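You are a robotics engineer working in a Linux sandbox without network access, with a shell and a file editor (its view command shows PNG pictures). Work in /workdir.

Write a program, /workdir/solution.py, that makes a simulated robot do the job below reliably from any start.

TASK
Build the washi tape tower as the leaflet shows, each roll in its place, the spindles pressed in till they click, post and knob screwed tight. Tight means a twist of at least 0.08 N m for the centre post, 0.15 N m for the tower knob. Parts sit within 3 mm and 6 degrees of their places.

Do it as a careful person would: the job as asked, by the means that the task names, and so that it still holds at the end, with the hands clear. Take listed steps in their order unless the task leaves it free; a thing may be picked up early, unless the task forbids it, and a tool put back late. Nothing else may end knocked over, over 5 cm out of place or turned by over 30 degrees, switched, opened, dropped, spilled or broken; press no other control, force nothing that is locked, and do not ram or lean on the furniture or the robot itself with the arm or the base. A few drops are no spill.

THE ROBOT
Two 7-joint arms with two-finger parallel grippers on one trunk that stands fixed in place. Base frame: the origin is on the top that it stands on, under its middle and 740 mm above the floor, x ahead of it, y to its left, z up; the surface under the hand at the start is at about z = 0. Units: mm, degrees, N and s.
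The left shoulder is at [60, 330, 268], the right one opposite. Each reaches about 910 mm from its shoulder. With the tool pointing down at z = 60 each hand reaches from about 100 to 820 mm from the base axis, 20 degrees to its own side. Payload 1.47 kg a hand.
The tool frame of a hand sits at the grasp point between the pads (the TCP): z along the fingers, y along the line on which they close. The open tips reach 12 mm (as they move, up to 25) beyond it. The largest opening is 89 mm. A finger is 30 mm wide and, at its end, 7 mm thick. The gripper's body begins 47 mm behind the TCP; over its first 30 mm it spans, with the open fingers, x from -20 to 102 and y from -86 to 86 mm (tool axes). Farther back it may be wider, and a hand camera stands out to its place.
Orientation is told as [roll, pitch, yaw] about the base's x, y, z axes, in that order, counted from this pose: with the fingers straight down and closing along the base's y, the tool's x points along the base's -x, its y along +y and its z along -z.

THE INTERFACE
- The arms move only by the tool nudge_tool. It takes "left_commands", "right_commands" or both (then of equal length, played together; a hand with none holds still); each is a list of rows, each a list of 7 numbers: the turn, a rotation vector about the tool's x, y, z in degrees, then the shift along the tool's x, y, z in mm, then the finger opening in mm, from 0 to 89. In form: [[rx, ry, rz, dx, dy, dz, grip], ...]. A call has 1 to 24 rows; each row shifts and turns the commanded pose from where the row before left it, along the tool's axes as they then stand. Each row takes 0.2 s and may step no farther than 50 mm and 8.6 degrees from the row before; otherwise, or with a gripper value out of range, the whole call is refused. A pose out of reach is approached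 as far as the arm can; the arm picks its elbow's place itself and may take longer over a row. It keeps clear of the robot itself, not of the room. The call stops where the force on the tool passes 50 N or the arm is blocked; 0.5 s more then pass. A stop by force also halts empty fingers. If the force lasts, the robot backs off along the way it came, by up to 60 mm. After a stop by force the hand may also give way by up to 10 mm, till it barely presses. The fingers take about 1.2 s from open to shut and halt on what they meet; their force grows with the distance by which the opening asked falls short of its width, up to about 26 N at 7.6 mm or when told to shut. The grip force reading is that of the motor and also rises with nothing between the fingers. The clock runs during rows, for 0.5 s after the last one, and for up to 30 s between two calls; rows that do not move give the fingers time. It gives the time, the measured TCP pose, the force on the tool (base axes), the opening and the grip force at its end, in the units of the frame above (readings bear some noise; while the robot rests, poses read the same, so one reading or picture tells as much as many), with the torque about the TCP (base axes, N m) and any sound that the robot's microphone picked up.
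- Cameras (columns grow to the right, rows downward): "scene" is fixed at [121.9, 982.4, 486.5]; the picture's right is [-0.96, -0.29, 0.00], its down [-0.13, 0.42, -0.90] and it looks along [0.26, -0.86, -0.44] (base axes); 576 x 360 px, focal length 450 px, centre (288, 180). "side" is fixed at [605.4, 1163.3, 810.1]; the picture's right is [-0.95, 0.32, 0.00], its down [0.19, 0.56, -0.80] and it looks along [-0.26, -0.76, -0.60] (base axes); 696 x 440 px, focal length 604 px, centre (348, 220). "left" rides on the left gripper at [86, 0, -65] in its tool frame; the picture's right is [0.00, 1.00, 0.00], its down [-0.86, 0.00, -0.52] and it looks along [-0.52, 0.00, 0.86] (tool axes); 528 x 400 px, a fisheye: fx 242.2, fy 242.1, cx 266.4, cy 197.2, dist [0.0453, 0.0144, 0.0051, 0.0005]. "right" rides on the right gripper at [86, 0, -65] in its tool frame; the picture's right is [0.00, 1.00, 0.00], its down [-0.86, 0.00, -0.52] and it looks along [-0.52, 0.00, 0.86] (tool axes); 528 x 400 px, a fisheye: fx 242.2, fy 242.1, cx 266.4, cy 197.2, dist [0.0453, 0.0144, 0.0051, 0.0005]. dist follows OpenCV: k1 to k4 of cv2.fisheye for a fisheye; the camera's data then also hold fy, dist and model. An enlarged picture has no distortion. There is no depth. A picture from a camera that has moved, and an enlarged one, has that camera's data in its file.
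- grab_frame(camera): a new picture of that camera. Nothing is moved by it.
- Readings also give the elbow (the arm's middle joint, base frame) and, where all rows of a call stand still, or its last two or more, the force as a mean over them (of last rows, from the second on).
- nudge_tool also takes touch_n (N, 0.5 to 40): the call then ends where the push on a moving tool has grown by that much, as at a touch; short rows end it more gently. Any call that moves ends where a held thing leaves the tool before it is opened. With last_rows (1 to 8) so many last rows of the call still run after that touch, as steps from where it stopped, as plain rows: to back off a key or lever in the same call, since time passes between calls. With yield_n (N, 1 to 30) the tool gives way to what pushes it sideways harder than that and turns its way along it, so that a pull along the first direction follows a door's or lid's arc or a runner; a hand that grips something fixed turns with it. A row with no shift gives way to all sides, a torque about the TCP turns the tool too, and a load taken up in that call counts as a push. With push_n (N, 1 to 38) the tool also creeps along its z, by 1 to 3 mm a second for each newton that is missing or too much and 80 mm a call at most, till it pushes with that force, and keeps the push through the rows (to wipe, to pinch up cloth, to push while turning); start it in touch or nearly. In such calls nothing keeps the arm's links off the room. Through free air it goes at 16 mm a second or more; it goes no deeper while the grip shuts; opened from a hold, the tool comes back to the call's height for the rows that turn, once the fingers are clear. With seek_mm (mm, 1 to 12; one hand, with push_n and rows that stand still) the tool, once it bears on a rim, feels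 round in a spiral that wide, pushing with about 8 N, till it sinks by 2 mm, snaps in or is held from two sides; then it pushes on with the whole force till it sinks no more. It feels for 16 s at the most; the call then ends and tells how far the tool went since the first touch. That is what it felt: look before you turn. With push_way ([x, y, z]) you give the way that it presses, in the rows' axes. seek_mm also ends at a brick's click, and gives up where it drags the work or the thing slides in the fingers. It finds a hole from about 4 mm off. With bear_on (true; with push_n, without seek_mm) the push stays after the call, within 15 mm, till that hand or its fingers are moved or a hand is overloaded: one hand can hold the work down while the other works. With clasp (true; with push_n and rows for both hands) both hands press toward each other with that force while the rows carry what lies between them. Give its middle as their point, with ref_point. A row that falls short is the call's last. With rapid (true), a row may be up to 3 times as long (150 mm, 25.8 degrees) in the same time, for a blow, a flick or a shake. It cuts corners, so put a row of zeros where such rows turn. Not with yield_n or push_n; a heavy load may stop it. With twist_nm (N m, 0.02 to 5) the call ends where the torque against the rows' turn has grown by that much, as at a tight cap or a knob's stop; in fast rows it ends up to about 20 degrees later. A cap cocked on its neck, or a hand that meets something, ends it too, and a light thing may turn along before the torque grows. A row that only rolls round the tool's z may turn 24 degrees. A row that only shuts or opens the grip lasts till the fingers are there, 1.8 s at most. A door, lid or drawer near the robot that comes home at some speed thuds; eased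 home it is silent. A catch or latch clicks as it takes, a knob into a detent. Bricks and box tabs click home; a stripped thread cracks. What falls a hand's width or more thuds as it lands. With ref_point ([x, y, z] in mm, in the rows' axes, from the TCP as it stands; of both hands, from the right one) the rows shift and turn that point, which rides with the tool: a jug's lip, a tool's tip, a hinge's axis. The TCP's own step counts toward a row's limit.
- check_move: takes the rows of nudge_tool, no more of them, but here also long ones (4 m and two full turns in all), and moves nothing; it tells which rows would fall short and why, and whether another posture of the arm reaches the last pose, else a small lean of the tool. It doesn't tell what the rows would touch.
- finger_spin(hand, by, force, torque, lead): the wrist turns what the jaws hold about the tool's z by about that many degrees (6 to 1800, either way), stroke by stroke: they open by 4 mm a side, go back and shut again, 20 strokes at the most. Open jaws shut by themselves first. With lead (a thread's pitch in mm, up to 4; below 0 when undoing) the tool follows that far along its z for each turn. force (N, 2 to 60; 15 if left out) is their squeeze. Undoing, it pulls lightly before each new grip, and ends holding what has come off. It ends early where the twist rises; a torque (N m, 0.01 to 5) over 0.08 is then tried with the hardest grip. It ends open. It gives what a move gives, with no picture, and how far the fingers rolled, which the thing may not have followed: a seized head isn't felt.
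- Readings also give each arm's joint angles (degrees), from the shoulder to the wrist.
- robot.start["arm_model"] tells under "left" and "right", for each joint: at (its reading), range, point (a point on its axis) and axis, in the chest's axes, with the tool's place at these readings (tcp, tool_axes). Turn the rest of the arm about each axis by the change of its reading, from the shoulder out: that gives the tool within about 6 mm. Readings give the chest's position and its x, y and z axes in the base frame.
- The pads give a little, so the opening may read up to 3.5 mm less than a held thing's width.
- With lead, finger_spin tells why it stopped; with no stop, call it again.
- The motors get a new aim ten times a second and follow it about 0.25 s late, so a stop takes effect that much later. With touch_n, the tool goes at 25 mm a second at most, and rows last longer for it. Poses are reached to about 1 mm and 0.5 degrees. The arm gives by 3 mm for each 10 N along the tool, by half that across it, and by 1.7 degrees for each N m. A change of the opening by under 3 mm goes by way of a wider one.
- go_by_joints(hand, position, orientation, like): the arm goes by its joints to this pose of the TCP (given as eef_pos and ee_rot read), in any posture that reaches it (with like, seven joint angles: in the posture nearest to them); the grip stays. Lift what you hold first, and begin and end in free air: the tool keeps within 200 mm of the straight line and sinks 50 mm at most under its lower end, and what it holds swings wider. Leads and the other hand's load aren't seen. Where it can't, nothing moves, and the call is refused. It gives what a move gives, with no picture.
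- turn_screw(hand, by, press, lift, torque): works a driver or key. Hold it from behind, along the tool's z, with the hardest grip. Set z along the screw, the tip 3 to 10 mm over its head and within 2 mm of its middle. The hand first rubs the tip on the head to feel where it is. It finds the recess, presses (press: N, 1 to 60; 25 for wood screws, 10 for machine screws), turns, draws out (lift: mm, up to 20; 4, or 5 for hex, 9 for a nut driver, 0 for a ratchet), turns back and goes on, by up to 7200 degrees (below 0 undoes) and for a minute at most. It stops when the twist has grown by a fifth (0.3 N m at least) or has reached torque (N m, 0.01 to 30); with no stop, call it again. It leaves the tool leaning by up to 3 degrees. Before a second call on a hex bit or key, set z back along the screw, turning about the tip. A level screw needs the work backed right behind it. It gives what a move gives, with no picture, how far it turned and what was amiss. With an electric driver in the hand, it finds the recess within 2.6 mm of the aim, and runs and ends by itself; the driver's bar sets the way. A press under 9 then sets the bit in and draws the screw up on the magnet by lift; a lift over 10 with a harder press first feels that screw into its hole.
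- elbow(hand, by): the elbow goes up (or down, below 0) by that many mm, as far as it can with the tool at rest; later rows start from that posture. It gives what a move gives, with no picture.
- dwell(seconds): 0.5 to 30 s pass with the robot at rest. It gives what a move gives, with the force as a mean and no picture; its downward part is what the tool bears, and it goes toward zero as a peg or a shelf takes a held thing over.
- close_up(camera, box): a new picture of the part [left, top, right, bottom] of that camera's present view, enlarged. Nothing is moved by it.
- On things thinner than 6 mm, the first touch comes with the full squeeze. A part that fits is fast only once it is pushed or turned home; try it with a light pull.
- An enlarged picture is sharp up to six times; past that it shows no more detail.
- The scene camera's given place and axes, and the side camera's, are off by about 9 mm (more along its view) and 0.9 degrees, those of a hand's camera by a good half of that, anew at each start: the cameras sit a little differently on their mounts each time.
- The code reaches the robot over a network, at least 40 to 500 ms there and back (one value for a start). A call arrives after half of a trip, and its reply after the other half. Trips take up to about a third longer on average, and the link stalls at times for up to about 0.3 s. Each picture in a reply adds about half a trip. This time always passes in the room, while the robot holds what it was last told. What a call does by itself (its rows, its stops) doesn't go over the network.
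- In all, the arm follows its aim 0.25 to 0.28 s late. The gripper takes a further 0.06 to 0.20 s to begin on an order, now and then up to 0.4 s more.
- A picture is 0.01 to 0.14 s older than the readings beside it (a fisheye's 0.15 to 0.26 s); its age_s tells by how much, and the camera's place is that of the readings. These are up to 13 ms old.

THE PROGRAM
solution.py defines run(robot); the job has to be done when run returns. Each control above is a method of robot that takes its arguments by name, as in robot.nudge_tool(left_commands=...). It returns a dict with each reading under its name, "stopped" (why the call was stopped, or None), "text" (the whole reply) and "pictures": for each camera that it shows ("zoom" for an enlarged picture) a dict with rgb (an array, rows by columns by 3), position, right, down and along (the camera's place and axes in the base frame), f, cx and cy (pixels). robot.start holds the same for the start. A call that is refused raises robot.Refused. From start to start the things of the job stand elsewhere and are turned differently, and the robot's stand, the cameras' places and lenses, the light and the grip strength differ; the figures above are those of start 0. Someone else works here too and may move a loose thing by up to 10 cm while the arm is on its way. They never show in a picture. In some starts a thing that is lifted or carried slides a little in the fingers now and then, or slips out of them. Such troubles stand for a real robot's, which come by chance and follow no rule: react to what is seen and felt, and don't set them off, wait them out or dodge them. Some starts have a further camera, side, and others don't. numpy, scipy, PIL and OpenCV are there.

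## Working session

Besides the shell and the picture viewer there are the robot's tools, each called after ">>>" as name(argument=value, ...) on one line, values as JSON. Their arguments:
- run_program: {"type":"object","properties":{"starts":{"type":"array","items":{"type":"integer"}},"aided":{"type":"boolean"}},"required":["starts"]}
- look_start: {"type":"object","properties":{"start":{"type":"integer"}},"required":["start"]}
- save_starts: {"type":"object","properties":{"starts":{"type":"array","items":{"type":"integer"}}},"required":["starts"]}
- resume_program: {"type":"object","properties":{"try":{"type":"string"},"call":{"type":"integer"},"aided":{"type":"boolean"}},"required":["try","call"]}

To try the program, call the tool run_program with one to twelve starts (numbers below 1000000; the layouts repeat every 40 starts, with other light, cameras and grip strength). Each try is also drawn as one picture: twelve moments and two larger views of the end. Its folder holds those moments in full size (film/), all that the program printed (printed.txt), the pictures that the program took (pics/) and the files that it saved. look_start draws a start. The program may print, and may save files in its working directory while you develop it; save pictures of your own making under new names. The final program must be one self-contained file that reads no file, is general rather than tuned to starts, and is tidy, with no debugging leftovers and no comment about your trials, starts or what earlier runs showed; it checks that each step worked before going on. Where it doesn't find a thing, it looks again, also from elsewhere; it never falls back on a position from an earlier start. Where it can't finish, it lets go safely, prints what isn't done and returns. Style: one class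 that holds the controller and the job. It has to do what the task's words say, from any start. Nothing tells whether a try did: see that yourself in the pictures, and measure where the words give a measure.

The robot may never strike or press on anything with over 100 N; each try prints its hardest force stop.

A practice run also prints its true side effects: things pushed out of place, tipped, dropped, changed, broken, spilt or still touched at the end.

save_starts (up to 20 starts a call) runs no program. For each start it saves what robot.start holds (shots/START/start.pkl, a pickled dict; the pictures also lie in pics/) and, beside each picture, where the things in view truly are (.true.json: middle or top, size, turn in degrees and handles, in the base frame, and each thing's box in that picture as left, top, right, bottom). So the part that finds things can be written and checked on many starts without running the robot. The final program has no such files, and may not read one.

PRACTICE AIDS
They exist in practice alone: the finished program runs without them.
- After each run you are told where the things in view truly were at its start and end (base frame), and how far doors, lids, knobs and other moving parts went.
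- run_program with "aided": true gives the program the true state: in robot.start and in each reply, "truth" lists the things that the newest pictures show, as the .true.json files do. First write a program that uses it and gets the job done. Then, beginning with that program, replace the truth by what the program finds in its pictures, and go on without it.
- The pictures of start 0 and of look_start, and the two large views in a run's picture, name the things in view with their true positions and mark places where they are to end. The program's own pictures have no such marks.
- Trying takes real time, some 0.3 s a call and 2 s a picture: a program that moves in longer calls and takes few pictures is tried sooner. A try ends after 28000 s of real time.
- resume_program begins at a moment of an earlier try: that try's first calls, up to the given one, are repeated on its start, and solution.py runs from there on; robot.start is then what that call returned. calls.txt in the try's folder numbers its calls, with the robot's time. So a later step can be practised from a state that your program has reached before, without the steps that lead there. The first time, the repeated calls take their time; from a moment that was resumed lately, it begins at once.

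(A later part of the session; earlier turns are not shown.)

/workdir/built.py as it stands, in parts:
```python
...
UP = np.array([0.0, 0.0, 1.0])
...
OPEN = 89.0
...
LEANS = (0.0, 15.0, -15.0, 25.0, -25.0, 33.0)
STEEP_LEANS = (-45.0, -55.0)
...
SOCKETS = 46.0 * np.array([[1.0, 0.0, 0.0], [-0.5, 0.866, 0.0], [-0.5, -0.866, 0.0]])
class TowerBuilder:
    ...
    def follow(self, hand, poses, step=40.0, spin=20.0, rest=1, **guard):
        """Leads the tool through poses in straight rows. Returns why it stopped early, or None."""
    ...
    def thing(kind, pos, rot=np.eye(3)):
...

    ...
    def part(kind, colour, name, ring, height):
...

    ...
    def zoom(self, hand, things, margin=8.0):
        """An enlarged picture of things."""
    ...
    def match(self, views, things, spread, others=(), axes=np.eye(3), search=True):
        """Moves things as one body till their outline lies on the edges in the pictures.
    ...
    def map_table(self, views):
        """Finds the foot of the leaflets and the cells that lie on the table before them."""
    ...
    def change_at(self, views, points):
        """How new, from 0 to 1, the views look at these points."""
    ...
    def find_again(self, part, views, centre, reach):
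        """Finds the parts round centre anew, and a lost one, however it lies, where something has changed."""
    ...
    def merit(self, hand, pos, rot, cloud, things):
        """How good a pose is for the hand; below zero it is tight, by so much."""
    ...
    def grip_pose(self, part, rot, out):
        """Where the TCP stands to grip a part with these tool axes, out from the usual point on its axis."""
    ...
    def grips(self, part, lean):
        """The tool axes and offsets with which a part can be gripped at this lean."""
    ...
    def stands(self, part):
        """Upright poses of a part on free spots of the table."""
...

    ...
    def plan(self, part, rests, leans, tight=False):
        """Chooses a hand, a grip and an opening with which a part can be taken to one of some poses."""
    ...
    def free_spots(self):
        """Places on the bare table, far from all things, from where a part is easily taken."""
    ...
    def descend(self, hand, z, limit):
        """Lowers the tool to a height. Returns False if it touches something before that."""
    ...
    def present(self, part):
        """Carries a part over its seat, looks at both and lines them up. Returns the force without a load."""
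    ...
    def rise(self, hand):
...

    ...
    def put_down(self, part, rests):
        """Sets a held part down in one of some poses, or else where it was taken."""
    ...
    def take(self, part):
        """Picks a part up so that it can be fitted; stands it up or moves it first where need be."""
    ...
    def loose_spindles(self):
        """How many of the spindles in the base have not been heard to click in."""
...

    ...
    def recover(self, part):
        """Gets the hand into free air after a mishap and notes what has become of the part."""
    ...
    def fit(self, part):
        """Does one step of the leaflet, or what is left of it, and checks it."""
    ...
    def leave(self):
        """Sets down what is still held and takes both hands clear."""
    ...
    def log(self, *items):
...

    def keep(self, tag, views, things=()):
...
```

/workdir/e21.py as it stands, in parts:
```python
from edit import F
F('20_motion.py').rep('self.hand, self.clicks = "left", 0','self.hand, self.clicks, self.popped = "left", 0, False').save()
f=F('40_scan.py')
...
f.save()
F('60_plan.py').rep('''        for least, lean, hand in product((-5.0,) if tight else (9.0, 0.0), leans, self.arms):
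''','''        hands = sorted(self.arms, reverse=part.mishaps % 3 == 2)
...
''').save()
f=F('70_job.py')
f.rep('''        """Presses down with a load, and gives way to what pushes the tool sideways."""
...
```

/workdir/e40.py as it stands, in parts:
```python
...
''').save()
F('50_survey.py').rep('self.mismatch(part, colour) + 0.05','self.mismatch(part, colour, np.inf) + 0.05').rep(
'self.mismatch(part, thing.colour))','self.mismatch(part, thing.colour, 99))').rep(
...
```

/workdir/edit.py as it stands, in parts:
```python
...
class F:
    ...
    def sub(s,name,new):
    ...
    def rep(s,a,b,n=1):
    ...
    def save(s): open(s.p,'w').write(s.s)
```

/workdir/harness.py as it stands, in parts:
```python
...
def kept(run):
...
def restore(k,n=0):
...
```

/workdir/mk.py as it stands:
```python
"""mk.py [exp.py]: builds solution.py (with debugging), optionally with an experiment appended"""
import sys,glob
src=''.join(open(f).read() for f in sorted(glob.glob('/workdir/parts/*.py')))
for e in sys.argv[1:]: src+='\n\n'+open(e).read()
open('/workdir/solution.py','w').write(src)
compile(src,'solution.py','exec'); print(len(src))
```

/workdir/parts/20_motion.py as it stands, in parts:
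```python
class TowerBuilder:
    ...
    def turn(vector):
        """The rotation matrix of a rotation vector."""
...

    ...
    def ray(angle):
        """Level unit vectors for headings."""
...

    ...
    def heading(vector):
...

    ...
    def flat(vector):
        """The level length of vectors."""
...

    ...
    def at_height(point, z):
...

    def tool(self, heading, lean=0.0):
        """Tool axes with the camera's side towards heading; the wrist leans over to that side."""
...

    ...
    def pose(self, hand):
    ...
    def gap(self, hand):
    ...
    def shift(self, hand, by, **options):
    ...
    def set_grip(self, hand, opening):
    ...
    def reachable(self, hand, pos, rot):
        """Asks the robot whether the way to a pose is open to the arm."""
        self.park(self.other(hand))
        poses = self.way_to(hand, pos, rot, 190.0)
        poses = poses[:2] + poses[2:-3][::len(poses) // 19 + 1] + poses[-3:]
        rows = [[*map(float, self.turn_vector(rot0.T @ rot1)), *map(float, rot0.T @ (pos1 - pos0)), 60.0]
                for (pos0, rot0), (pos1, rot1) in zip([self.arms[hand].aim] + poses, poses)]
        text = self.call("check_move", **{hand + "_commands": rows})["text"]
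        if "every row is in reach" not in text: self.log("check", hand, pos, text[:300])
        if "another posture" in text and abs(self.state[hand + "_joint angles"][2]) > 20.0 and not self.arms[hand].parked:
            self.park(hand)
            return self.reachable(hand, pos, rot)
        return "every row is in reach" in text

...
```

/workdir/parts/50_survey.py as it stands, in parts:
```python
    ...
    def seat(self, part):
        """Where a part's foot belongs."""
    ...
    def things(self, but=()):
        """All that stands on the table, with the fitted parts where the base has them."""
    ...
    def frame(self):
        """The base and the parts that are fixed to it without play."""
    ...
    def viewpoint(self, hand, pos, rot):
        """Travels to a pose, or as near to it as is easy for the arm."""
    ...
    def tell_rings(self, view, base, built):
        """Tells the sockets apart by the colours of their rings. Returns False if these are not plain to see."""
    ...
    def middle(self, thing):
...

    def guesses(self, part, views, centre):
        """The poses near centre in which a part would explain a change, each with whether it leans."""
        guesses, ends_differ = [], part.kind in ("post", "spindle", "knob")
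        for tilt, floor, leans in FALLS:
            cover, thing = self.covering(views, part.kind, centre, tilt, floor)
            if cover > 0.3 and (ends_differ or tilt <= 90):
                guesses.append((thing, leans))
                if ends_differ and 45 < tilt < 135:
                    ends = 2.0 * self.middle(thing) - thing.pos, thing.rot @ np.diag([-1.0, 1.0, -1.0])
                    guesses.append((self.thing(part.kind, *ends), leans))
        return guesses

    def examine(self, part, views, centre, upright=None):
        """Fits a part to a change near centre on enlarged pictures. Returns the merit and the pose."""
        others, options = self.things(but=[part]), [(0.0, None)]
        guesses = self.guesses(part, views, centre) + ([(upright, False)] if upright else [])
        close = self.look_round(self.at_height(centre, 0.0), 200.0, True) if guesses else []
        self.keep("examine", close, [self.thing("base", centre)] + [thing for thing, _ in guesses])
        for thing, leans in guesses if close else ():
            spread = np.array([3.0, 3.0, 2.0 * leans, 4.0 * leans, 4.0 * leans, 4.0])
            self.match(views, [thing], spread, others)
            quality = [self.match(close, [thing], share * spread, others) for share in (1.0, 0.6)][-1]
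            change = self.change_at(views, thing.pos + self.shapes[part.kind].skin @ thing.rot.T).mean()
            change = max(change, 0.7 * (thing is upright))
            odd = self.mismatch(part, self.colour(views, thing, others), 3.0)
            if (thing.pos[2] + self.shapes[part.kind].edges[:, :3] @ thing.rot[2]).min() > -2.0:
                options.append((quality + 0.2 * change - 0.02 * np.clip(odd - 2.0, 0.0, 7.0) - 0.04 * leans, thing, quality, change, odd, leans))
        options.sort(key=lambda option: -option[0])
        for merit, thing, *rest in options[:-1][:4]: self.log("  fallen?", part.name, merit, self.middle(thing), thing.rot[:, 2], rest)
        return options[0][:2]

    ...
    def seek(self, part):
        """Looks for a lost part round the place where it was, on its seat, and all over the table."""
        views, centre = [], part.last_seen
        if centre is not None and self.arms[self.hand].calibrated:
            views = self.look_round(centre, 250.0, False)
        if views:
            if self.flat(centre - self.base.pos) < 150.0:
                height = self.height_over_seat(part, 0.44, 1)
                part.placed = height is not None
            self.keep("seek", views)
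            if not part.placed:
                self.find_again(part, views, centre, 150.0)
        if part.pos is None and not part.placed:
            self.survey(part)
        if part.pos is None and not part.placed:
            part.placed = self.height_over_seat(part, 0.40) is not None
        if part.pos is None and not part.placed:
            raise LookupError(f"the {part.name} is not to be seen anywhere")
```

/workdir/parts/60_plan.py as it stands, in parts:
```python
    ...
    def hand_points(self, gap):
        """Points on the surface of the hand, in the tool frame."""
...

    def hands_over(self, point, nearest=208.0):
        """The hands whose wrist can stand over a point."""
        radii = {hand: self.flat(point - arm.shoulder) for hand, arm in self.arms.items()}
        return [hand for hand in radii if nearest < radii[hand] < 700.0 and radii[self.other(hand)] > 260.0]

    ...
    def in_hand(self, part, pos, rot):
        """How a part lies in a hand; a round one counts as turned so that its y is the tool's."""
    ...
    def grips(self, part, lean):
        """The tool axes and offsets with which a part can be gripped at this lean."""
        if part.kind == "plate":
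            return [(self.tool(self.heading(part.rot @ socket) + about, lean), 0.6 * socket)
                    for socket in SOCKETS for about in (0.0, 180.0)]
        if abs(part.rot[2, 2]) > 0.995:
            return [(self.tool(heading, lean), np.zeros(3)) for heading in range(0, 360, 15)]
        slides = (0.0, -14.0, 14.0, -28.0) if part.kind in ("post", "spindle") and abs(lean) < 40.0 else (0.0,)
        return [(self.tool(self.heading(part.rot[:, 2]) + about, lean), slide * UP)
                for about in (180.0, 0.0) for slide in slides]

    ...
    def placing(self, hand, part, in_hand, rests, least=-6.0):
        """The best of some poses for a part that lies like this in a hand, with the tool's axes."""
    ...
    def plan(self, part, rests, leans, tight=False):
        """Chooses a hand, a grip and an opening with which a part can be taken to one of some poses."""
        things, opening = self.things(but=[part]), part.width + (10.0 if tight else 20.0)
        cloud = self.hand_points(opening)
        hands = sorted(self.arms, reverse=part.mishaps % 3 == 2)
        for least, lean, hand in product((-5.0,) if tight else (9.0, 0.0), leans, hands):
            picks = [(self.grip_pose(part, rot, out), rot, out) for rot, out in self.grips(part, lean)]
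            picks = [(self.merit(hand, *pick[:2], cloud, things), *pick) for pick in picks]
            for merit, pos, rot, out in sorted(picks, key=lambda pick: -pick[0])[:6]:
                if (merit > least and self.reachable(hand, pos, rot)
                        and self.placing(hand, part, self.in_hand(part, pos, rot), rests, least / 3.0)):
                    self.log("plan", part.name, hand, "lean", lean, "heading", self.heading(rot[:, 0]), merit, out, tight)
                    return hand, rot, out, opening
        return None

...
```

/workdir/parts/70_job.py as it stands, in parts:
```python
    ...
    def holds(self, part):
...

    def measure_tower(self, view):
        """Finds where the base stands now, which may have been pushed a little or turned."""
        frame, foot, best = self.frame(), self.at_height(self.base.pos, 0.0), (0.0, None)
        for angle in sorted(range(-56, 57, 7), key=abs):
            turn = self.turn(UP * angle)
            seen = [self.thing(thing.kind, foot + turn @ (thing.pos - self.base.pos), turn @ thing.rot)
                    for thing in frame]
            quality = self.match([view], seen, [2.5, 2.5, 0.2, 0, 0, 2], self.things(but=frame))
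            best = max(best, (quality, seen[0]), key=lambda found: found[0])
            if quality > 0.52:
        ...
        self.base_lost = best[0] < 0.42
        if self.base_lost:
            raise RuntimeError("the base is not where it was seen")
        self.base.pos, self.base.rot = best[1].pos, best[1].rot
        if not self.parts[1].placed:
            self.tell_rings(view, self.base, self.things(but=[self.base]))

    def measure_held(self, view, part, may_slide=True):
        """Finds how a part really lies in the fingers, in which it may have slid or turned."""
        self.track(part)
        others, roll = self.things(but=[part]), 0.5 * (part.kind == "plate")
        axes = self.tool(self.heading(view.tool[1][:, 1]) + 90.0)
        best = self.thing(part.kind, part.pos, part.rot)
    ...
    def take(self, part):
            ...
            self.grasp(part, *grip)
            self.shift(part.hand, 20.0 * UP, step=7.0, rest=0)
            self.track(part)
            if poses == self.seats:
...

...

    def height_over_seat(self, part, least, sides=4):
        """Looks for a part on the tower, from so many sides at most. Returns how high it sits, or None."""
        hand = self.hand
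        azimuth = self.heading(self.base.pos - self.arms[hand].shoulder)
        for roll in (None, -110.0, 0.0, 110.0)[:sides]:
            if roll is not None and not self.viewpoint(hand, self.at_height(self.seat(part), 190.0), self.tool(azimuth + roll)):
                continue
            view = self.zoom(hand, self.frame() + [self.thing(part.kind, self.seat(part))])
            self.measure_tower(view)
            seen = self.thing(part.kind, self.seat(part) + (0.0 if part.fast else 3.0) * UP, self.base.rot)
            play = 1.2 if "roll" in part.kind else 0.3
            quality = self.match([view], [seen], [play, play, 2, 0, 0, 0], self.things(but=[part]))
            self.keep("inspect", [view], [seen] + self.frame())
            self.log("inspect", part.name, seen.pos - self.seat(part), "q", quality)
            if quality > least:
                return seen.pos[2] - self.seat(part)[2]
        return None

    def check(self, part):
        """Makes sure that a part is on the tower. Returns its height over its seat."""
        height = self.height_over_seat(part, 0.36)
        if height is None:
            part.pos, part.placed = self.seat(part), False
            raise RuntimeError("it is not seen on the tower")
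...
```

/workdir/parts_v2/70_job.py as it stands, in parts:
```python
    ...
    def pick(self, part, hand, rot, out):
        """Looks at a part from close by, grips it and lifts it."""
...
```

```bash
cd /workdir && cp -r parts parts_v7 && cat > e41.py <<'EOF'
from edit import F
F('20_motion.py').rep('''        poses = poses[:2] + poses[2:-3][::len(poses) // 19 + 1] + poses[-3:]
''','''        descent = [(point, rot) for point in np.linspace(poses[-2][0], pos, 7)]
        poses = poses[:2] + poses[2:-3][::len(poses) // 14 + 1] + [poses[-3]] + descent
''').save()
F('60_plan.py').rep('''    def hands_over(self, point, nearest=208.0):''','''    def from_column(self, point):
        """The level way to a point from the nearest of the robot's columns."""
        ways = [self.at_height(point - thing.pos, 0.0) for thing in self.fixtures if thing.kind == "column"]
        return min(ways, key=self.flat)

    def cramped(self, point):
        """Whether a point is so near a column that only wide open fingers are let come to it."""
        return self.flat(self.from_column(point)) < 120.0

    def hands_over(self, point, nearest=208.0):''').rep('''            return [(self.tool(heading, lean), np.zeros(3)) for heading in range(0, 360, 15)]
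''','''            outward = self.heading(self.from_column(part.pos))
            return [(self.tool(outward + about, lean), np.zeros(3)) for about in range(0, 360, 15)]
''').rep('''        cloud = self.hand_points(opening)
        hands = sorted(self.arms, reverse=part.mishaps % 3 == 2)
''','''        hands = sorted(self.arms, reverse=part.mishaps % 3 == 2)
        if self.cramped(self.middle(part)) and not tight:
            opening = OPEN
        cloud = self.hand_points(opening)
''').rep('''                if (merit > least and self.reachable(hand, pos, rot)
                        and self.placing(hand, part, self.in_hand(part, pos, rot), rests, least / 3.0)):
''','''                if merit <= least:
                    break
                if self.cramped(self.middle(part)) and abs(self.gap(hand) - opening) > 3.0:
                    self.set_grip(hand, opening)
                if (self.reachable(hand, pos, rot)
                        and self.placing(hand, part, self.in_hand(part, pos, rot), rests, least / 3.0)):
''').rep("sorted(picks, key=lambda pick: -pick[0])[:6]","sorted(picks, key=lambda pick: -pick[0])[:8]").save()
F('70_job.py').rep('''            self.shift(part.hand, 20.0 * UP, step=7.0, rest=0)
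''','''            away = 0.15 * self.from_column(part.pos) * self.cramped(part.pos)
            self.shift(part.hand, 20.0 * UP + away, step=7.0, rest=0)
''').rep('''        hand = self.hand
        if part.placed or part is self.base or not self.holds(part):
''','''        hand = self.hand
        self.arms[hand].aim = self.pose(hand)
        if part.placed or part is self.base or not self.holds(part):
''').sub('height_over_seat','''
    def height_over_seat(self, part, least, sides=4):
        """Looks for a part on the tower, from so many sides at most. Returns how high it sits, or None."""
        hand = self.hand
        azimuth = self.heading(self.base.pos - self.arms[hand].shoulder)
        here = [None] if self.flat(self.pose(hand)[0] - self.base.pos) < 180.0 else []
        for roll in (here + [-110.0, 0.0, 110.0])[:sides]:
            if roll is not None and not self.viewpoint(hand, self.at_height(self.seat(part), 190.0), self.tool(azimuth + roll)):
                continue
            view = self.zoom(hand, self.frame() + [self.thing(part.kind, self.seat(part))])
            if not self.see_tower(view):
                continue
            seen = self.thing(part.kind, self.seat(part) + (0.0 if part.fast else 3.0) * UP, self.base.rot)
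            play = 1.2 if "roll" in part.kind else 0.3
            quality = self.match([view], [seen], [play, play, 2, 0, 0, 0], self.things(but=[part]))
            self.keep("inspect", [view], [seen] + self.frame())
            self.log("inspect", part.name, seen.pos - self.seat(part), "q", quality)
            if quality > least:
                return seen.pos[2] - self.seat(part)[2]
        if self.base_lost:
            raise RuntimeError("the base is not where it was seen")
        return None
''').rep('''    def measure_tower(self, view):
        """Finds where the base stands now, which may have been pushed a little or turned."""
''','''    def see_tower(self, view):
        """Finds where the base stands now, which may have been pushed a little or turned. Returns False if it can't."""
''').rep('''        if self.base_lost:
            raise RuntimeError("the base is not where it was seen")
        self.base.pos, self.base.rot = best[1].pos, best[1].rot
        if not self.parts[1].placed:
            self.tell_rings(view, self.base, self.things(but=[self.base]))
''','''        if self.base_lost:
            return False
        self.base.pos, self.base.rot = best[1].pos, best[1].rot
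        if not self.parts[1].placed:
            self.tell_rings(view, self.base, self.things(but=[self.base]))
        return True

    def measure_tower(self, view):
        if not self.see_tower(view):
            raise RuntimeError("the base is not where it was seen")
''').save()
F('50_survey.py').rep('''    def guesses(self, part, views, centre):''','''    def holes(self, part):
        """The places at which the foot of a part may stick while the part leans."""
        if part.kind == "spindle":
            return self.base.pos + (SOCKETS + 9.0 * UP) @ self.base.rot.T
        return [self.base.pos + 18.0 * UP, self.fixtures[-1].pos + 7.0 * UP] if part.kind == "post" else []

    def novelty(self, views, thing):
        """How much of a thing lies where the views show a change."""
        return self.change_at(views, thing.pos + self.shapes[thing.kind].skin @ thing.rot.T).mean()

    def guesses(self, part, views, centre):''').rep('''        return guesses

''','''        for foot, tilt in product(self.holes(part), (7.0, 15.0, 25.0)):
            if self.flat(foot - centre) < 70.0:
                leaning = [self.thing(part.kind, foot, self.turn(tilt * way)) for way in self.ray(np.arange(0, 360, 10))]
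                guesses.append((max(leaning, key=lambda thing: self.novelty(views, thing)), True))
        return guesses

''').rep('''            change = self.change_at(views, thing.pos + self.shapes[part.kind].skin @ thing.rot.T).mean()
            change = max(change, 0.7 * (thing is upright))
''','''            change = max(self.novelty(views, thing), 0.7 * (thing is upright))
''').save()
EOF
PYTHONPATH=. python3 e41.py && cat t22.py | head -40; n=$(grep -n "HEARD.*pop" runs/028_start26/log.txt | head -1 | cut -d: -f1); sed -n "$((n-3)),\$p" runs/028_start26/log.txt | grep -v "press \|joints" | cut -c1-150 | head -50
```

```text
from harness import *
from built import *
CASES=[('025_start2',3,0),('025_start2',14,1),('025_start2',18,1),('025_start2',27,16),('025_start2',31,7),('025_start4',9,1),('025_start4',21,4),('025_start4',27,7),('025_start13',3,0),('025_start13',11,1),('025_start13',26,4),('025_start13',35,7),('025_start15',3,0),('025_start15',12,1),('025_start15',21,4),('025_start15',26,16),('025_start15',35,7),('026_start14',2,0),('026_start14',34,0),('026_start14',14,0),('026_start14',39,0)]
for run,i,pi in CASES:
    K=kept(run); k=K[i]
    b=restore(k); views=k['views']; part=b.parts[pi]
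    del b.log; b.log=lambda *a: print('   ',*[np.round(x,2) if not isinstance(x,(str,bool)) else x for x in a],end='') if a[0]=='  change' else None
    j=[n for n,kk in enumerate(K) if kk['tag']=='survey' and kk['time']<210][-1]
    old=K[j]['views']; b.map_table(old)
    bo=restore(K[j+1]); 
    if run=='026_start14': bo.parts[0].pos=np.array([424.4,-206.4,4])
    b.first_look=old,[t for t in bo.things() if t.kind!='holder']
    b.examine=lambda part,v,place,up: (print('    upright',place.round(),end='') if up else None,(0,None))[1]
    print('\n',run,i,part.name,'last',part.last_seen.round()); t=time.time()
    b.find_again(part,views,part.last_seen if k['tag']=='seek' else b.base.pos,150 if k['tag']=='seek' else 1000)
980       [-0.03 -0.12 4.43] [0.26 -0.10 0.25]
982       [0.03 0.07 2.98] [-0.34 0.20 0.91]
983       [-0.23 -0.32 0.73] [0.00 -0.05 0.21]
984 HEARD nudge_tool pop, pop, pop
984       [0.23 0.17 -0.32] [-1.12 -0.73 0.04]
993 HEARD nudge_tool snap
997 seated [-0.32 -0.20 0.64] 2
1000   tower [293.66 37.45 0.28] [0.23 -0.25 0.10] 0 12.525 q 0.670
1000 inspect plate [0.29 0.58 -0.10] q 0.735
1011   tower [294.76 37.57 -0.09] [1.10 0.12 -0.38] 0 12.450 q 0.576
1021 HEARD nudge_tool snap
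1023 pressed spindle in the green ring 5.000 1
1027   tower [293.36 37.98 -0.05] [-1.40 0.40 0.05] 0 12.484 q 0.618
1039 pressed spindle in the red ring 5.000 1
1042   tower [294.17 37.99 -0.05] [0.81 0.01 -0.00] 0 12.249 q 0.642
1050 HEARD nudge_tool snap
1052 pressed spindle in the brown ring 5.000 0
1052   tower [294.34 37.95 -0.02] [0.17 -0.04 0.03] 0 12.364 q 0.646
1052 inspect plate [-0.41 -0.33 -0.34] q 0.742
1052 plan knob left lean 0.000 heading -30.000 21.176 [0.00 0.00 0.00] False
1057 pick knob [370.69 -134.63 -0.03] [0.54 -1.28 -0.03] q 0.548
1065 gripped 27.800 25.700 [-0.35 -0.00 35.60]
1070      held [-1.57 0.19 0.01] [0.10 -0.19 0.00] 0.591
1070   tower [294.16 37.90 -0.05] [-0.18 -0.05 -0.03] 0 12.414 q 0.678
1074       [0.03 -0.59 8.69] [0.02 0.01 -0.54]
1075       [-0.27 -0.09 7.39] [-0.06 -0.11 -0.29]
1076       [0.83 0.41 5.29] [-0.40 0.07 -0.56]
1078       [-0.57 -0.29 4.09] [-0.38 -0.06 -0.24]
1079       [0.83 -0.29 3.19] [-1.30 0.41 2.87]
1079 contact 0.000 0 [0.83 -0.29 8.74] 9.000
1079      held [-0.33 0.21 -0.00] [-0.04 0.47 0.00] 0.582
1079   tower [293.78 37.83 0.00] [-0.38 -0.07 0.05] 0 12.457 q 0.733
1081       [-0.26 -0.62 6.39] [-0.11 0.02 -0.41]
1083       [0.84 -0.22 5.29] [-0.28 -0.18 -0.35]
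1084       [0.54 0.48 3.29] [0.16 -0.37 0.74]
1086       [0.39 0.02 3.19] [0.10 1.96 4.53]
1086 contact 0.000 0 [0.39 0.02 8.69] 9.000
1086      held [0.46 -0.15 -0.00] [-0.05 0.31 0.00] 0.590
1086   tower [293.76 37.76 -0.00] [-0.02 -0.07 -0.01] 0 12.444 q 0.719
1088       [-0.01 -1.14 6.41] [-0.41 0.16 -0.45]
1089       [0.79 -0.04 5.11] [-0.10 0.11 -0.37]
1091       [-0.61 0.16 2.91] [-0.15 0.02 -0.08]
1092       [-1.00 -0.04 1.62] [-1.68 -0.10 -0.41]
1094       [0.14 -0.32 0.92] [-4.66 0.47 2.54]
1105 seated [0.22 -0.19 5.71] 0
1114   tower [294.54 39.13 0.01] [0.78 1.36 0.02] 0 12.554 q 0.604
1114 inspect knob [0.45 -0.10 4.73] q 0.606
1120 gripped 27.800 26.300 [0.06 -0.00 40.49]
1131 stroke 0 279.753 False twist None 0 [293.30 38.90 129.50] 129.723 [-4.38 -1.70 4.16] -0.020 0
1154 stroke 1 279.971 False twist None 0 [293.90 38.30 129.10] 128.945 [0.02 0.25 2.86] 0.050 0
```

```bash
cd /workdir && awk '$1>1270' runs/028_start26/log.txt | grep -v "press \|joints\|tower" | cut -c1-150; cat > t23.py <<'EOF'
from harness import *
from built import *
K=kept('028_start25')
i=[n for n,k in enumerate(K) if k['tag']=='seek'][0]
k=K[i]; b=restore(k); views=k['views']; part=b.parts[1]
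b.log=lambda *a: print('   ',*[np.round(x,2) if not isinstance(x,(str,bool)) else x for x in a])
j=[n for n,kk in enumerate(K) if kk['tag']=='survey' and kk['time']<210][-1]
old=K[j]['views']; b.map_table(old)
bo=restore(K[j+1]); b.first_look=old,[t for t in bo.things() if t.kind!='holder']
ex=iter([kk['views'] for kk in K[i:] if kk['tag']=='examine'])
b.look_round=lambda *a: next(ex)
t=time.time()
b.find_again(part,views,part.last_seen,150)
print(part.pos,part.rot[:,2],time.time()-t)
from types import SimpleNamespace
b.reachable=lambda *a:True; b.set_grip=lambda *a:None
print(b.plan(part,b.stands(part),LEANS+STEEP_LEANS))
EOF
python3 t23.py 2>&1 | cut -c1-170
```

```text
1280 HEARD nudge_tool pop
1280 stroke 7 210.575 True twist 0.200 0 [295.80 33.60 124.80] 124.471 [0.84 1.06 0.80] -0.050 1
1298 HEARD nudge_tool pop, pop
1298 stroke 8 18.671 True twist 0.200 1 [296.10 32.80 124.70] 124.471 [0.76 1.05 0.43] -0.030 3
1309 stroke 9 1.332 True twist 0.200 2 [296.40 32.70 124.70] 124.471 [0.43 -0.16 0.57] 0.090 3
1312 inspect knob [-0.47 -0.03 0.27] q 0.568
1312 TROUBLE knob a spindle has popped out [295.60 32.60 174.80] 37.200 3
1317 inspect knob [-0.57 0.33 -1.31] q 0.575
1320 inspect knob [-0.56 0.33 0.24] q 0.596
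1327 gripped 27.700 25.800 [0.09 -0.00 35.79]
1365 HEARD nudge_tool snap
1367 pressed spindle in the red ring 5.000 2
1377 HEARD nudge_tool snap
1379 pressed spindle in the brown ring 5.000 1
1390 HEARD nudge_tool snap
1392 pressed spindle in the green ring 5.000 0
1397 inspect knob [0.35 -0.01 -0.20] q 0.598
1404 gripped 27.700 26.500 [-0.25 0.00 34.76]
1418 stroke 0 213.839 True twist 0.200 0 [295.10 32.50 124.20] 124.206 [-0.87 -0.32 1.14] -0.040 0
1437 stroke 1 15.042 True twist 0.200 1 [294.90 32.80 124.10] 124.206 [0.23 0.20 -0.40] -0.030 0
1448 stroke 2 0.750 True twist 0.200 2 [294.90 32.80 124.20] 124.206 [-1.04 1.01 -0.69] -0.050 0
1452 inspect knob [-0.48 -0.07 -0.11] q 0.583
      found pink roll [466.31 205.37   0.  ] [0. 0. 1.] 1.3 [ 0.04  0.2  -0.22] 1.18
      found spindle in the red ring [458.52 -44.     0.  ] [0. 0. 1.] 1.09 [-0.48  0.11  0.18] 0.35
      change [450.  62.  15.] 0.65
      change [570. 270.  15.] 0.36
      change [408.  76.  15.] 0.36
      fallen? spindle in the brown ring 0.55 [437.9   64.36  50.62] [-0.11 -0.3   0.95] [0.46 0.66 0.72 1.  ]
      fallen? spindle in the brown ring 0.55 [437.92  64.42  50.51] [-0.11 -0.3   0.95] [0.46 0.66 0.64 1.  ]
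      fallen? spindle in the brown ring 0.45 [438.24  65.3   47.72] [-0.11 -0.3   0.95] [0.36 0.65 0.63 1.  ]
      fallen? spindle in the brown ring 0.3 [426.05  73.52  28.  ] [-0.99  0.14 -0.  ] [0.21 0.46 1.57 0.  ]
[442.38124483  76.7941983   11.28281788] [-0.10794816 -0.29950729  0.9479676 ] 22.026551723480225
None
```

```bash
cd /workdir && cat >> t23.py <<'EOF'
print(b.plan(part,b.stands(part),LEANS+STEEP_LEANS,True))
things=b.things(but=[part])
for op in (46,36):
  cloud=b.hand_points(op)
  for lean in LEANS+STEEP_LEANS:
    print(op,lean,[[round(b.merit(h,b.grip_pose(part,rot,out),rot,cloud,things),1) for rot,out in b.grips(part,lean)] for h in b.arms])
print(b.free_spots())
EOF
python3 t23.py 2>&1 | tail -19 | sed 's/np.float64//g' | cut -c1-200
```

```text
       [-0.94076168,  0.33906851,  0.        ],
       [ 0.        ,  0.        , -1.        ]]), array([0., 0., 0.]), 36.0)
46 0.0 [[(-2.3), (-3.0), (-2.8), (-8.7), (-2.3), (-3.0), (-2.8), (-8.7)], [(-2.3), (-3.0), (-2.8), (-8.7), (-2.3), (-3.0), (-2.8), (-8.7)]]
46 15.0 [[(-2.5), (-3.0), (-2.2), (-4.1), (-2.4), (-3.0), (-3.0), (-9.0)], [(-2.5), (-3.0), (-2.2), (-4.1), (-2.4), (-3.0), (-3.0), (-9.0)]]
46 -15.0 [[(-2.4), (-3.0), (-3.0), (-9.0), (-2.5), (-3.0), (-2.2), (-4.1)], [(-2.4), (-3.0), (-3.0), (-9.0), (-2.5), (-3.0), (-2.2), (-4.1)]]
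46 25.0 [[(-3.0), (-3.0), (-1.5), (-3.0), (-2.8), (-4.1), (-0.2), (-6.9)], [(-3.0), (-3.0), (-1.5), (-3.0), (-2.8), (-4.1), (-0.2), (-6.9)]]
46 -25.0 [[(-2.8), (-4.1), (-0.2), (-6.9), (-3.0), (-3.0), (-1.5), (-3.0)], [(-2.8), (-4.1), (-0.2), (-6.9), (-3.0), (-3.0), (-1.5), -inf]]
46 33.0 [[(-3.0), (-3.0), (-2.9), (-21.7), (-3.0), (-3.0), (-0.2), (-8.4)], [(-3.0), (-3.0), (-2.9), (-21.7), (-3.0), (-3.0), (-0.2), (-8.4)]]
46 -45.0 [[(-2.4), (-2.6)], [(-2.4), -inf]]
46 -55.0 [[(-3.0), (-3.0)], [(-3.0), -inf]]
36 0.0 [[(2.1), (-1.1), (1.7), (-7.3), (2.2), (-1.1), (1.8), (-7.3)], [(2.3), (-1.1), (1.9), (-7.3), (1.9), (-1.1), (1.6), (-7.3)]]
36 15.0 [[(1.9), (-1.3), (1.8), (-2.6), (1.8), (-1.4), (1.8), (-7.4)], [(2.2), (-1.3), (2.0), (-2.6), (1.6), (-1.4), (1.6), (-7.4)]]
36 -15.0 [[(1.7), (-1.4), (1.7), (-7.4), (2.0), (-1.3), (1.8), (-2.6)], [(1.9), (-1.4), (1.9), (-7.4), (1.8), (-1.3), (1.6), (-2.6)]]
36 25.0 [[(1.7), (-1.6), (1.7), (1.7), (2.0), (-2.7), (1.9), (-5.6)], [(1.9), (-1.6), (1.9), (1.9), (1.7), (-2.7), (1.6), (-5.6)]]
36 -25.0 [[(1.8), (-2.7), (1.7), (-5.6), (1.7), (-1.6), (1.7), (1.7)], [(2.1), (-2.7), (1.9), (-5.6), (1.5), (-1.6), (1.5), -inf]]
36 33.0 [[(1.7), (1.7), (1.8), (-25.2), (1.8), (0.5), (3.3), (-7.3)], [(1.7), (1.6), (2.0), (-25.2), (1.6), (0.4), (2.8), (-7.3)]]
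36 -45.0 [[(1.7), (1.9)], [(2.0), -inf]]
36 -55.0 [[(1.6), (1.8)], [(1.9), -inf]]
[array([ 340., -240.,    0.]), array([360., 400.,   0.]), array([320., -60.,   0.])]
```

```bash
cd /workdir && cat > exp12.py <<'EOF'
class Experiment(TowerBuilder):
    def aside(self, part):
        if not part.hand:
            self.take(part)
        if part.hand and self.cramped(part.pos):
            self.put_down(part, self.stands(part))

    def lean_in(self, part):
        if part.mishaps == 0:
            self.take(part)
            hand = part.hand
            self.present(part)
            way = self.ray(np.random.default_rng(int(self.base.pos[0])).uniform(0, 360))
            rot = self.turn(15.0 * way) @ self.arms[hand].aim[1]
            foot = self.at_height(self.seat(part), 20.0)
            self.follow(hand, [(foot - rot @ part.in_hand[0], rot)], spin=3.0, rest=3)
            self.descend(hand, self.pose(hand)[0][2] - 9.0, 2.0)
            self.set_grip(hand, 50.0)
            self.rise(hand)
            self.set_grip(hand, 0.0)
            raise RuntimeError("let go for practice")
        self.fit(part)

    def build(self):
        self.persist(self.prepare, self.base)
        for part in [part for part in self.parts if self.cramped(part.pos)]:
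            self.log("CRAMPED", part.name, part.pos, self.flat(self.from_column(part.pos)))
            try:
                self.persist(self.aside, part)
                self.log("DONE", part.name)
            except LookupError as reason:
                self.log("FAILED", part.name, reason)
                self.leave()
        if self.state["time"] < 260:
            self.persist(self.lean_in, self.parts[1])
            self.log("DONE")
        self.leave()

    def persist(self, step, part):
        for part.mishaps in range(3):
            try:
                if part.mishaps:
                    self.recover(part)
                return step(part)
            except (RuntimeError, self.robot.Refused) as mishap:
                print(f"{part.name}: {mishap}")
                self.log("TROUBLE", part.name, mishap, self.pose(self.hand)[0], self.gap(self.hand), self.loose_spindles())
        raise LookupError(f"the step with the {part.name} keeps failing")


def run(robot):
    Experiment(robot).build()
EOF
python3 mk.py exp12.py
```

```text
99205
```

>>> run_program(starts=[14,4,12,6])

```text
start 14: the program ran to its end; ended at 450 s after 237 calls; force stops 0; side effects: none; picture: runs/032_start14/film.png
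truly, at the start (base frame, mm): tape tower base middle [315.0, -52.0, 13.0], turned 78.0 degrees; three-armed plate middle [305.0, -228.0, 5.0], turned -91.0 degrees; maple washi roll middle [323.0, 95.0, 8.0], turned 47.0 degrees; striped washi roll middle [152.0, -213.0, 8.0], turned -80.0 degrees; daisy washi roll middle [266.0, 304.0, 8.0], turned 16.0 degrees; spotted washi roll middle [386.0, 175.0, 8.0], turned 49.0 degrees; fern washi roll middle [104.0, 105.0, 8.0], turned 116.0 degrees; striped washi roll middle [245.0, 190.0, 8.0], turned 158.0 degrees; starry washi roll middle [458.0, 309.0, 8.0], turned -58.0 degrees; spotted washi roll middle [159.0, 214.0, 8.0], turned -174.0 degrees; maple washi roll middle [200.0, 84.0, 15.0], turned 175.0 degrees; fern washi roll middle [162.0, -81.0, 8.0], turned -108.0 degrees; starry washi roll middle [373.0, 303.0, 8.0], turned 23.0 degrees; centre post middle [424.0, -205.0, 46.0], turned -67.0 degrees; tape spindle middle [219.0, -280.0, 41.0], turned 47.0 degrees; tape spindle middle [159.0, -332.0, 41.0], turned 41.0 degrees
truly, at the end (base frame, mm): tape tower base middle [317.0, -53.0, 13.0], turned 79.0 degrees; three-armed plate middle [305.0, -228.0, 5.0], turned -91.0 degrees; maple washi roll middle [323.0, 95.0, 8.0], turned 47.0 degrees; striped washi roll middle [152.0, -213.0, 8.0], turned -80.0 degrees; daisy washi roll middle [266.0, 304.0, 8.0], turned 16.0 degrees; spotted washi roll middle [386.0, 175.0, 8.0], turned 49.0 degrees; fern washi roll middle [104.0, 105.0, 8.0], turned 116.0 degrees; striped washi roll middle [245.0, 190.0, 8.0], turned 158.0 degrees; starry washi roll middle [458.0, 309.0, 8.0], turned -58.0 degrees; spotted washi roll middle [159.0, 214.0, 8.0], turned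 -174.0 degrees; maple washi roll middle [200.0, 84.0, 15.0], turned 175.0 degrees; fern washi roll middle [162.0, -81.0, 8.0], turned -108.0 degrees; starry washi roll middle [373.0, 303.0, 8.0], turned 23.0 degrees; centre post middle [424.0, -205.0, 46.0], turned -67.0 degrees; tape spindle middle [272.0, -45.0, 48.0], turned 151.0 degrees; tape spindle middle [180.0, 3.0, 41.0], turned 103.0 degrees
spindle in the brown ring: let go for practice

start 4: the program ran to its end; ended at 376 s after 203 calls; force stops 0; side effects: none; picture: runs/032_start4/film.png
truly, at the start (base frame, mm): tape tower base middle [408.0, 86.0, 13.0], turned -90.0 degrees; three-armed plate middle [209.0, -119.0, 5.0], turned -48.0 degrees; maple washi roll middle [418.0, 256.0, 8.0], turned -73.0 degrees; striped washi roll middle [573.0, 425.0, 8.0], turned 126.0 degrees; daisy washi roll middle [342.0, 220.0, 8.0], turned -96.0 degrees; spotted washi roll middle [333.0, 393.0, 8.0], turned -39.0 degrees; fern washi roll middle [96.0, 414.0, 8.0], turned 71.0 degrees; striped washi roll middle [448.0, 413.0, 8.0], turned 122.0 degrees; starry washi roll middle [178.0, 473.0, 8.0], turned -31.0 degrees; spotted washi roll middle [494.0, 305.0, 8.0], turned 59.0 degrees; maple washi roll middle [358.0, 465.0, 15.0], turned 14.0 degrees; fern washi roll middle [99.0, 186.0, 8.0], turned -57.0 degrees; starry washi roll middle [228.0, 167.0, 8.0], turned 114.0 degrees; centre post middle [419.0, -69.0, 46.0], turned -82.0 degrees; tape spindle middle [259.0, 317.0, 41.0], turned -97.0 degrees; tape spindle middle [241.0, 29.0, 41.0], turned -164.0 degrees
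truly, at the end (base frame, mm): tape tower base middle [409.0, 87.0, 13.0], turned -89.0 degrees; three-armed plate middle [209.0, -119.0, 5.0], turned -48.0 degrees; maple washi roll middle [418.0, 256.0, 8.0], turned -73.0 degrees; striped washi roll middle [573.0, 425.0, 8.0], turned 126.0 degrees; daisy washi roll middle [342.0, 220.0, 8.0], turned -96.0 degrees; spotted washi roll middle [333.0, 393.0, 8.0], turned -39.0 degrees; fern washi roll middle [400.0, 341.0, 8.0], turned 35.0 degrees; striped washi roll middle [448.0, 413.0, 8.0], turned 122.0 degrees; starry washi roll middle [178.0, 473.0, 8.0], turned -31.0 degrees; spotted washi roll middle [494.0, 305.0, 8.0], turned 59.0 degrees; maple washi roll middle [358.0, 465.0, 15.0], turned 14.0 degrees; fern washi roll middle [99.0, 186.0, 8.0], turned -57.0 degrees; starry washi roll middle [228.0, 167.0, 8.0], turned 114.0 degrees; centre post middle [419.0, -69.0, 46.0], turned -82.0 degrees; tape spindle middle [259.0, 317.0, 41.0], turned -97.0 degrees; tape spindle middle [455.0, 88.0, 48.0], turned -125.0 degrees
spindle in the brown ring: let go for practice

start 12: the program ran to its end; ended at 470 s after 298 calls; force stops 0; side effects: none; picture: runs/032_start12/film.png
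truly, at the start (base frame, mm): tape tower base middle [403.0, 285.0, 13.0], turned -176.0 degrees; three-armed plate middle [108.0, 130.0, 5.0], turned 100.0 degrees; maple washi roll middle [144.0, 450.0, 8.0], turned -37.0 degrees; striped washi roll middle [356.0, 39.0, 8.0], turned 125.0 degrees; daisy washi roll middle [235.0, 581.0, 8.0], turned 127.0 degrees; spotted washi roll middle [152.0, 262.0, 8.0], turned -84.0 degrees; fern washi roll middle [452.0, 460.0, 8.0], turned -55.0 degrees; striped washi roll middle [251.0, 304.0, 8.0], turned 48.0 degrees; starry washi roll middle [350.0, 570.0, 8.0], turned 25.0 degrees; spotted washi roll middle [159.0, 335.0, 8.0], turned -153.0 degrees; maple washi roll middle [357.0, 444.0, 15.0], turned 176.0 degrees; fern washi roll middle [260.0, 395.0, 8.0], turned -93.0 degrees; starry washi roll middle [595.0, 492.0, 8.0], turned -14.0 degrees; centre post middle [460.0, 144.0, 46.0], turned -73.0 degrees; tape spindle middle [422.0, 12.0, 41.0], turned 75.0 degrees; tape spindle middle [248.0, 215.0, 41.0], turned 122.0 degrees
truly, at the end (base frame, mm): tape tower base middle [404.0, 285.0, 13.0], turned -176.0 degrees; three-armed plate middle [108.0, 130.0, 5.0], turned 100.0 degrees; maple washi roll middle [144.0, 450.0, 8.0], turned -37.0 degrees; striped washi roll middle [356.0, 39.0, 8.0], turned 125.0 degrees; daisy washi roll middle [235.0, 581.0, 8.0], turned 127.0 degrees; spotted washi roll middle [167.0, 254.0, 8.0], turned -78.0 degrees; fern washi roll middle [452.0, 460.0, 8.0], turned -55.0 degrees; striped washi roll middle [251.0, 304.0, 8.0], turned 48.0 degrees; starry washi roll middle [350.0, 570.0, 8.0], turned 25.0 degrees; spotted washi roll middle [481.0, 601.0, 8.0], turned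 -140.0 degrees; maple washi roll middle [357.0, 444.0, 15.0], turned 176.0 degrees; fern washi roll middle [260.0, 395.0, 8.0], turned -93.0 degrees; starry washi roll middle [595.0, 492.0, 8.0], turned -14.0 degrees; centre post middle [460.0, 144.0, 46.0], turned -73.0 degrees; tape spindle middle [422.0, 12.0, 41.0], turned 75.0 degrees; tape spindle middle [407.0, 239.0, 48.0], turned -179.0 degrees
spindle in the brown ring: let go for practice

start 6: the program ran to its end; ended at 443 s after 264 calls; force stops 0; side effects: none; picture: runs/032_start6/film.png
truly, at the start (base frame, mm): tape tower base middle [284.0, -8.0, 13.0], turned -9.0 degrees; three-armed plate middle [203.0, -221.0, 5.0], turned -24.0 degrees; maple washi roll middle [383.0, 138.0, 8.0], turned 18.0 degrees; striped washi roll middle [113.0, 414.0, 8.0], turned -86.0 degrees; daisy washi roll middle [341.0, 344.0, 8.0], turned -131.0 degrees; spotted washi roll middle [299.0, 421.0, 8.0], turned -119.0 degrees; fern washi roll middle [267.0, 250.0, 8.0], turned -80.0 degrees; striped washi roll middle [426.0, 376.0, 8.0], turned -79.0 degrees; starry washi roll middle [283.0, 146.0, 8.0], turned 101.0 degrees; spotted washi roll middle [152.0, 48.0, 8.0], turned -76.0 degrees; maple washi roll middle [198.0, 345.0, 15.0], turned 90.0 degrees; fern washi roll middle [263.0, 328.0, 8.0], turned 59.0 degrees; starry washi roll middle [338.0, 260.0, 8.0], turned -53.0 degrees; centre post middle [416.0, -85.0, 46.0], turned -90.0 degrees; tape spindle middle [86.0, 31.0, 41.0], turned 148.0 degrees; tape spindle middle [346.0, -192.0, 41.0], turned -108.0 degrees
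truly, at the end (base frame, mm): tape tower base middle [246.0, -50.0, 13.0], turned -7.0 degrees; three-armed plate middle [203.0, -221.0, 5.0], turned -24.0 degrees; maple washi roll middle [383.0, 138.0, 8.0], turned 18.0 degrees; striped washi roll middle [398.0, 40.0, 8.0], turned 66.0 degrees; daisy washi roll middle [341.0, 344.0, 8.0], turned -131.0 degrees; spotted washi roll middle [299.0, 421.0, 8.0], turned -119.0 degrees; fern washi roll middle [267.0, 250.0, 8.0], turned -80.0 degrees; striped washi roll middle [426.0, 376.0, 8.0], turned -79.0 degrees; starry washi roll middle [283.0, 146.0, 8.0], turned 101.0 degrees; spotted washi roll middle [152.0, 48.0, 8.0], turned -76.0 degrees; maple washi roll middle [198.0, 345.0, 15.0], turned 90.0 degrees; fern washi roll middle [263.0, 328.0, 8.0], turned 59.0 degrees; starry washi roll middle [338.0, 260.0, 8.0], turned -53.0 degrees; centre post middle [416.0, -85.0, 46.0], turned -90.0 degrees; tape spindle middle [159.0, -97.0, 21.0], turned 80.0 degrees; tape spindle middle [346.0, -192.0, 41.0], turned -108.0 degrees
spindle in the red ring: the left arm was stopped: stopped in row 24 (left hand): the held thing left the tool; the commanded pose is now the measured one
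spindle in the red ring: the left arm was stopped: stopped in row 24 (left hand): the held thing left the tool; the commanded pose is now the measured one
spindle in the red ring: the fingers met something on their way down
```

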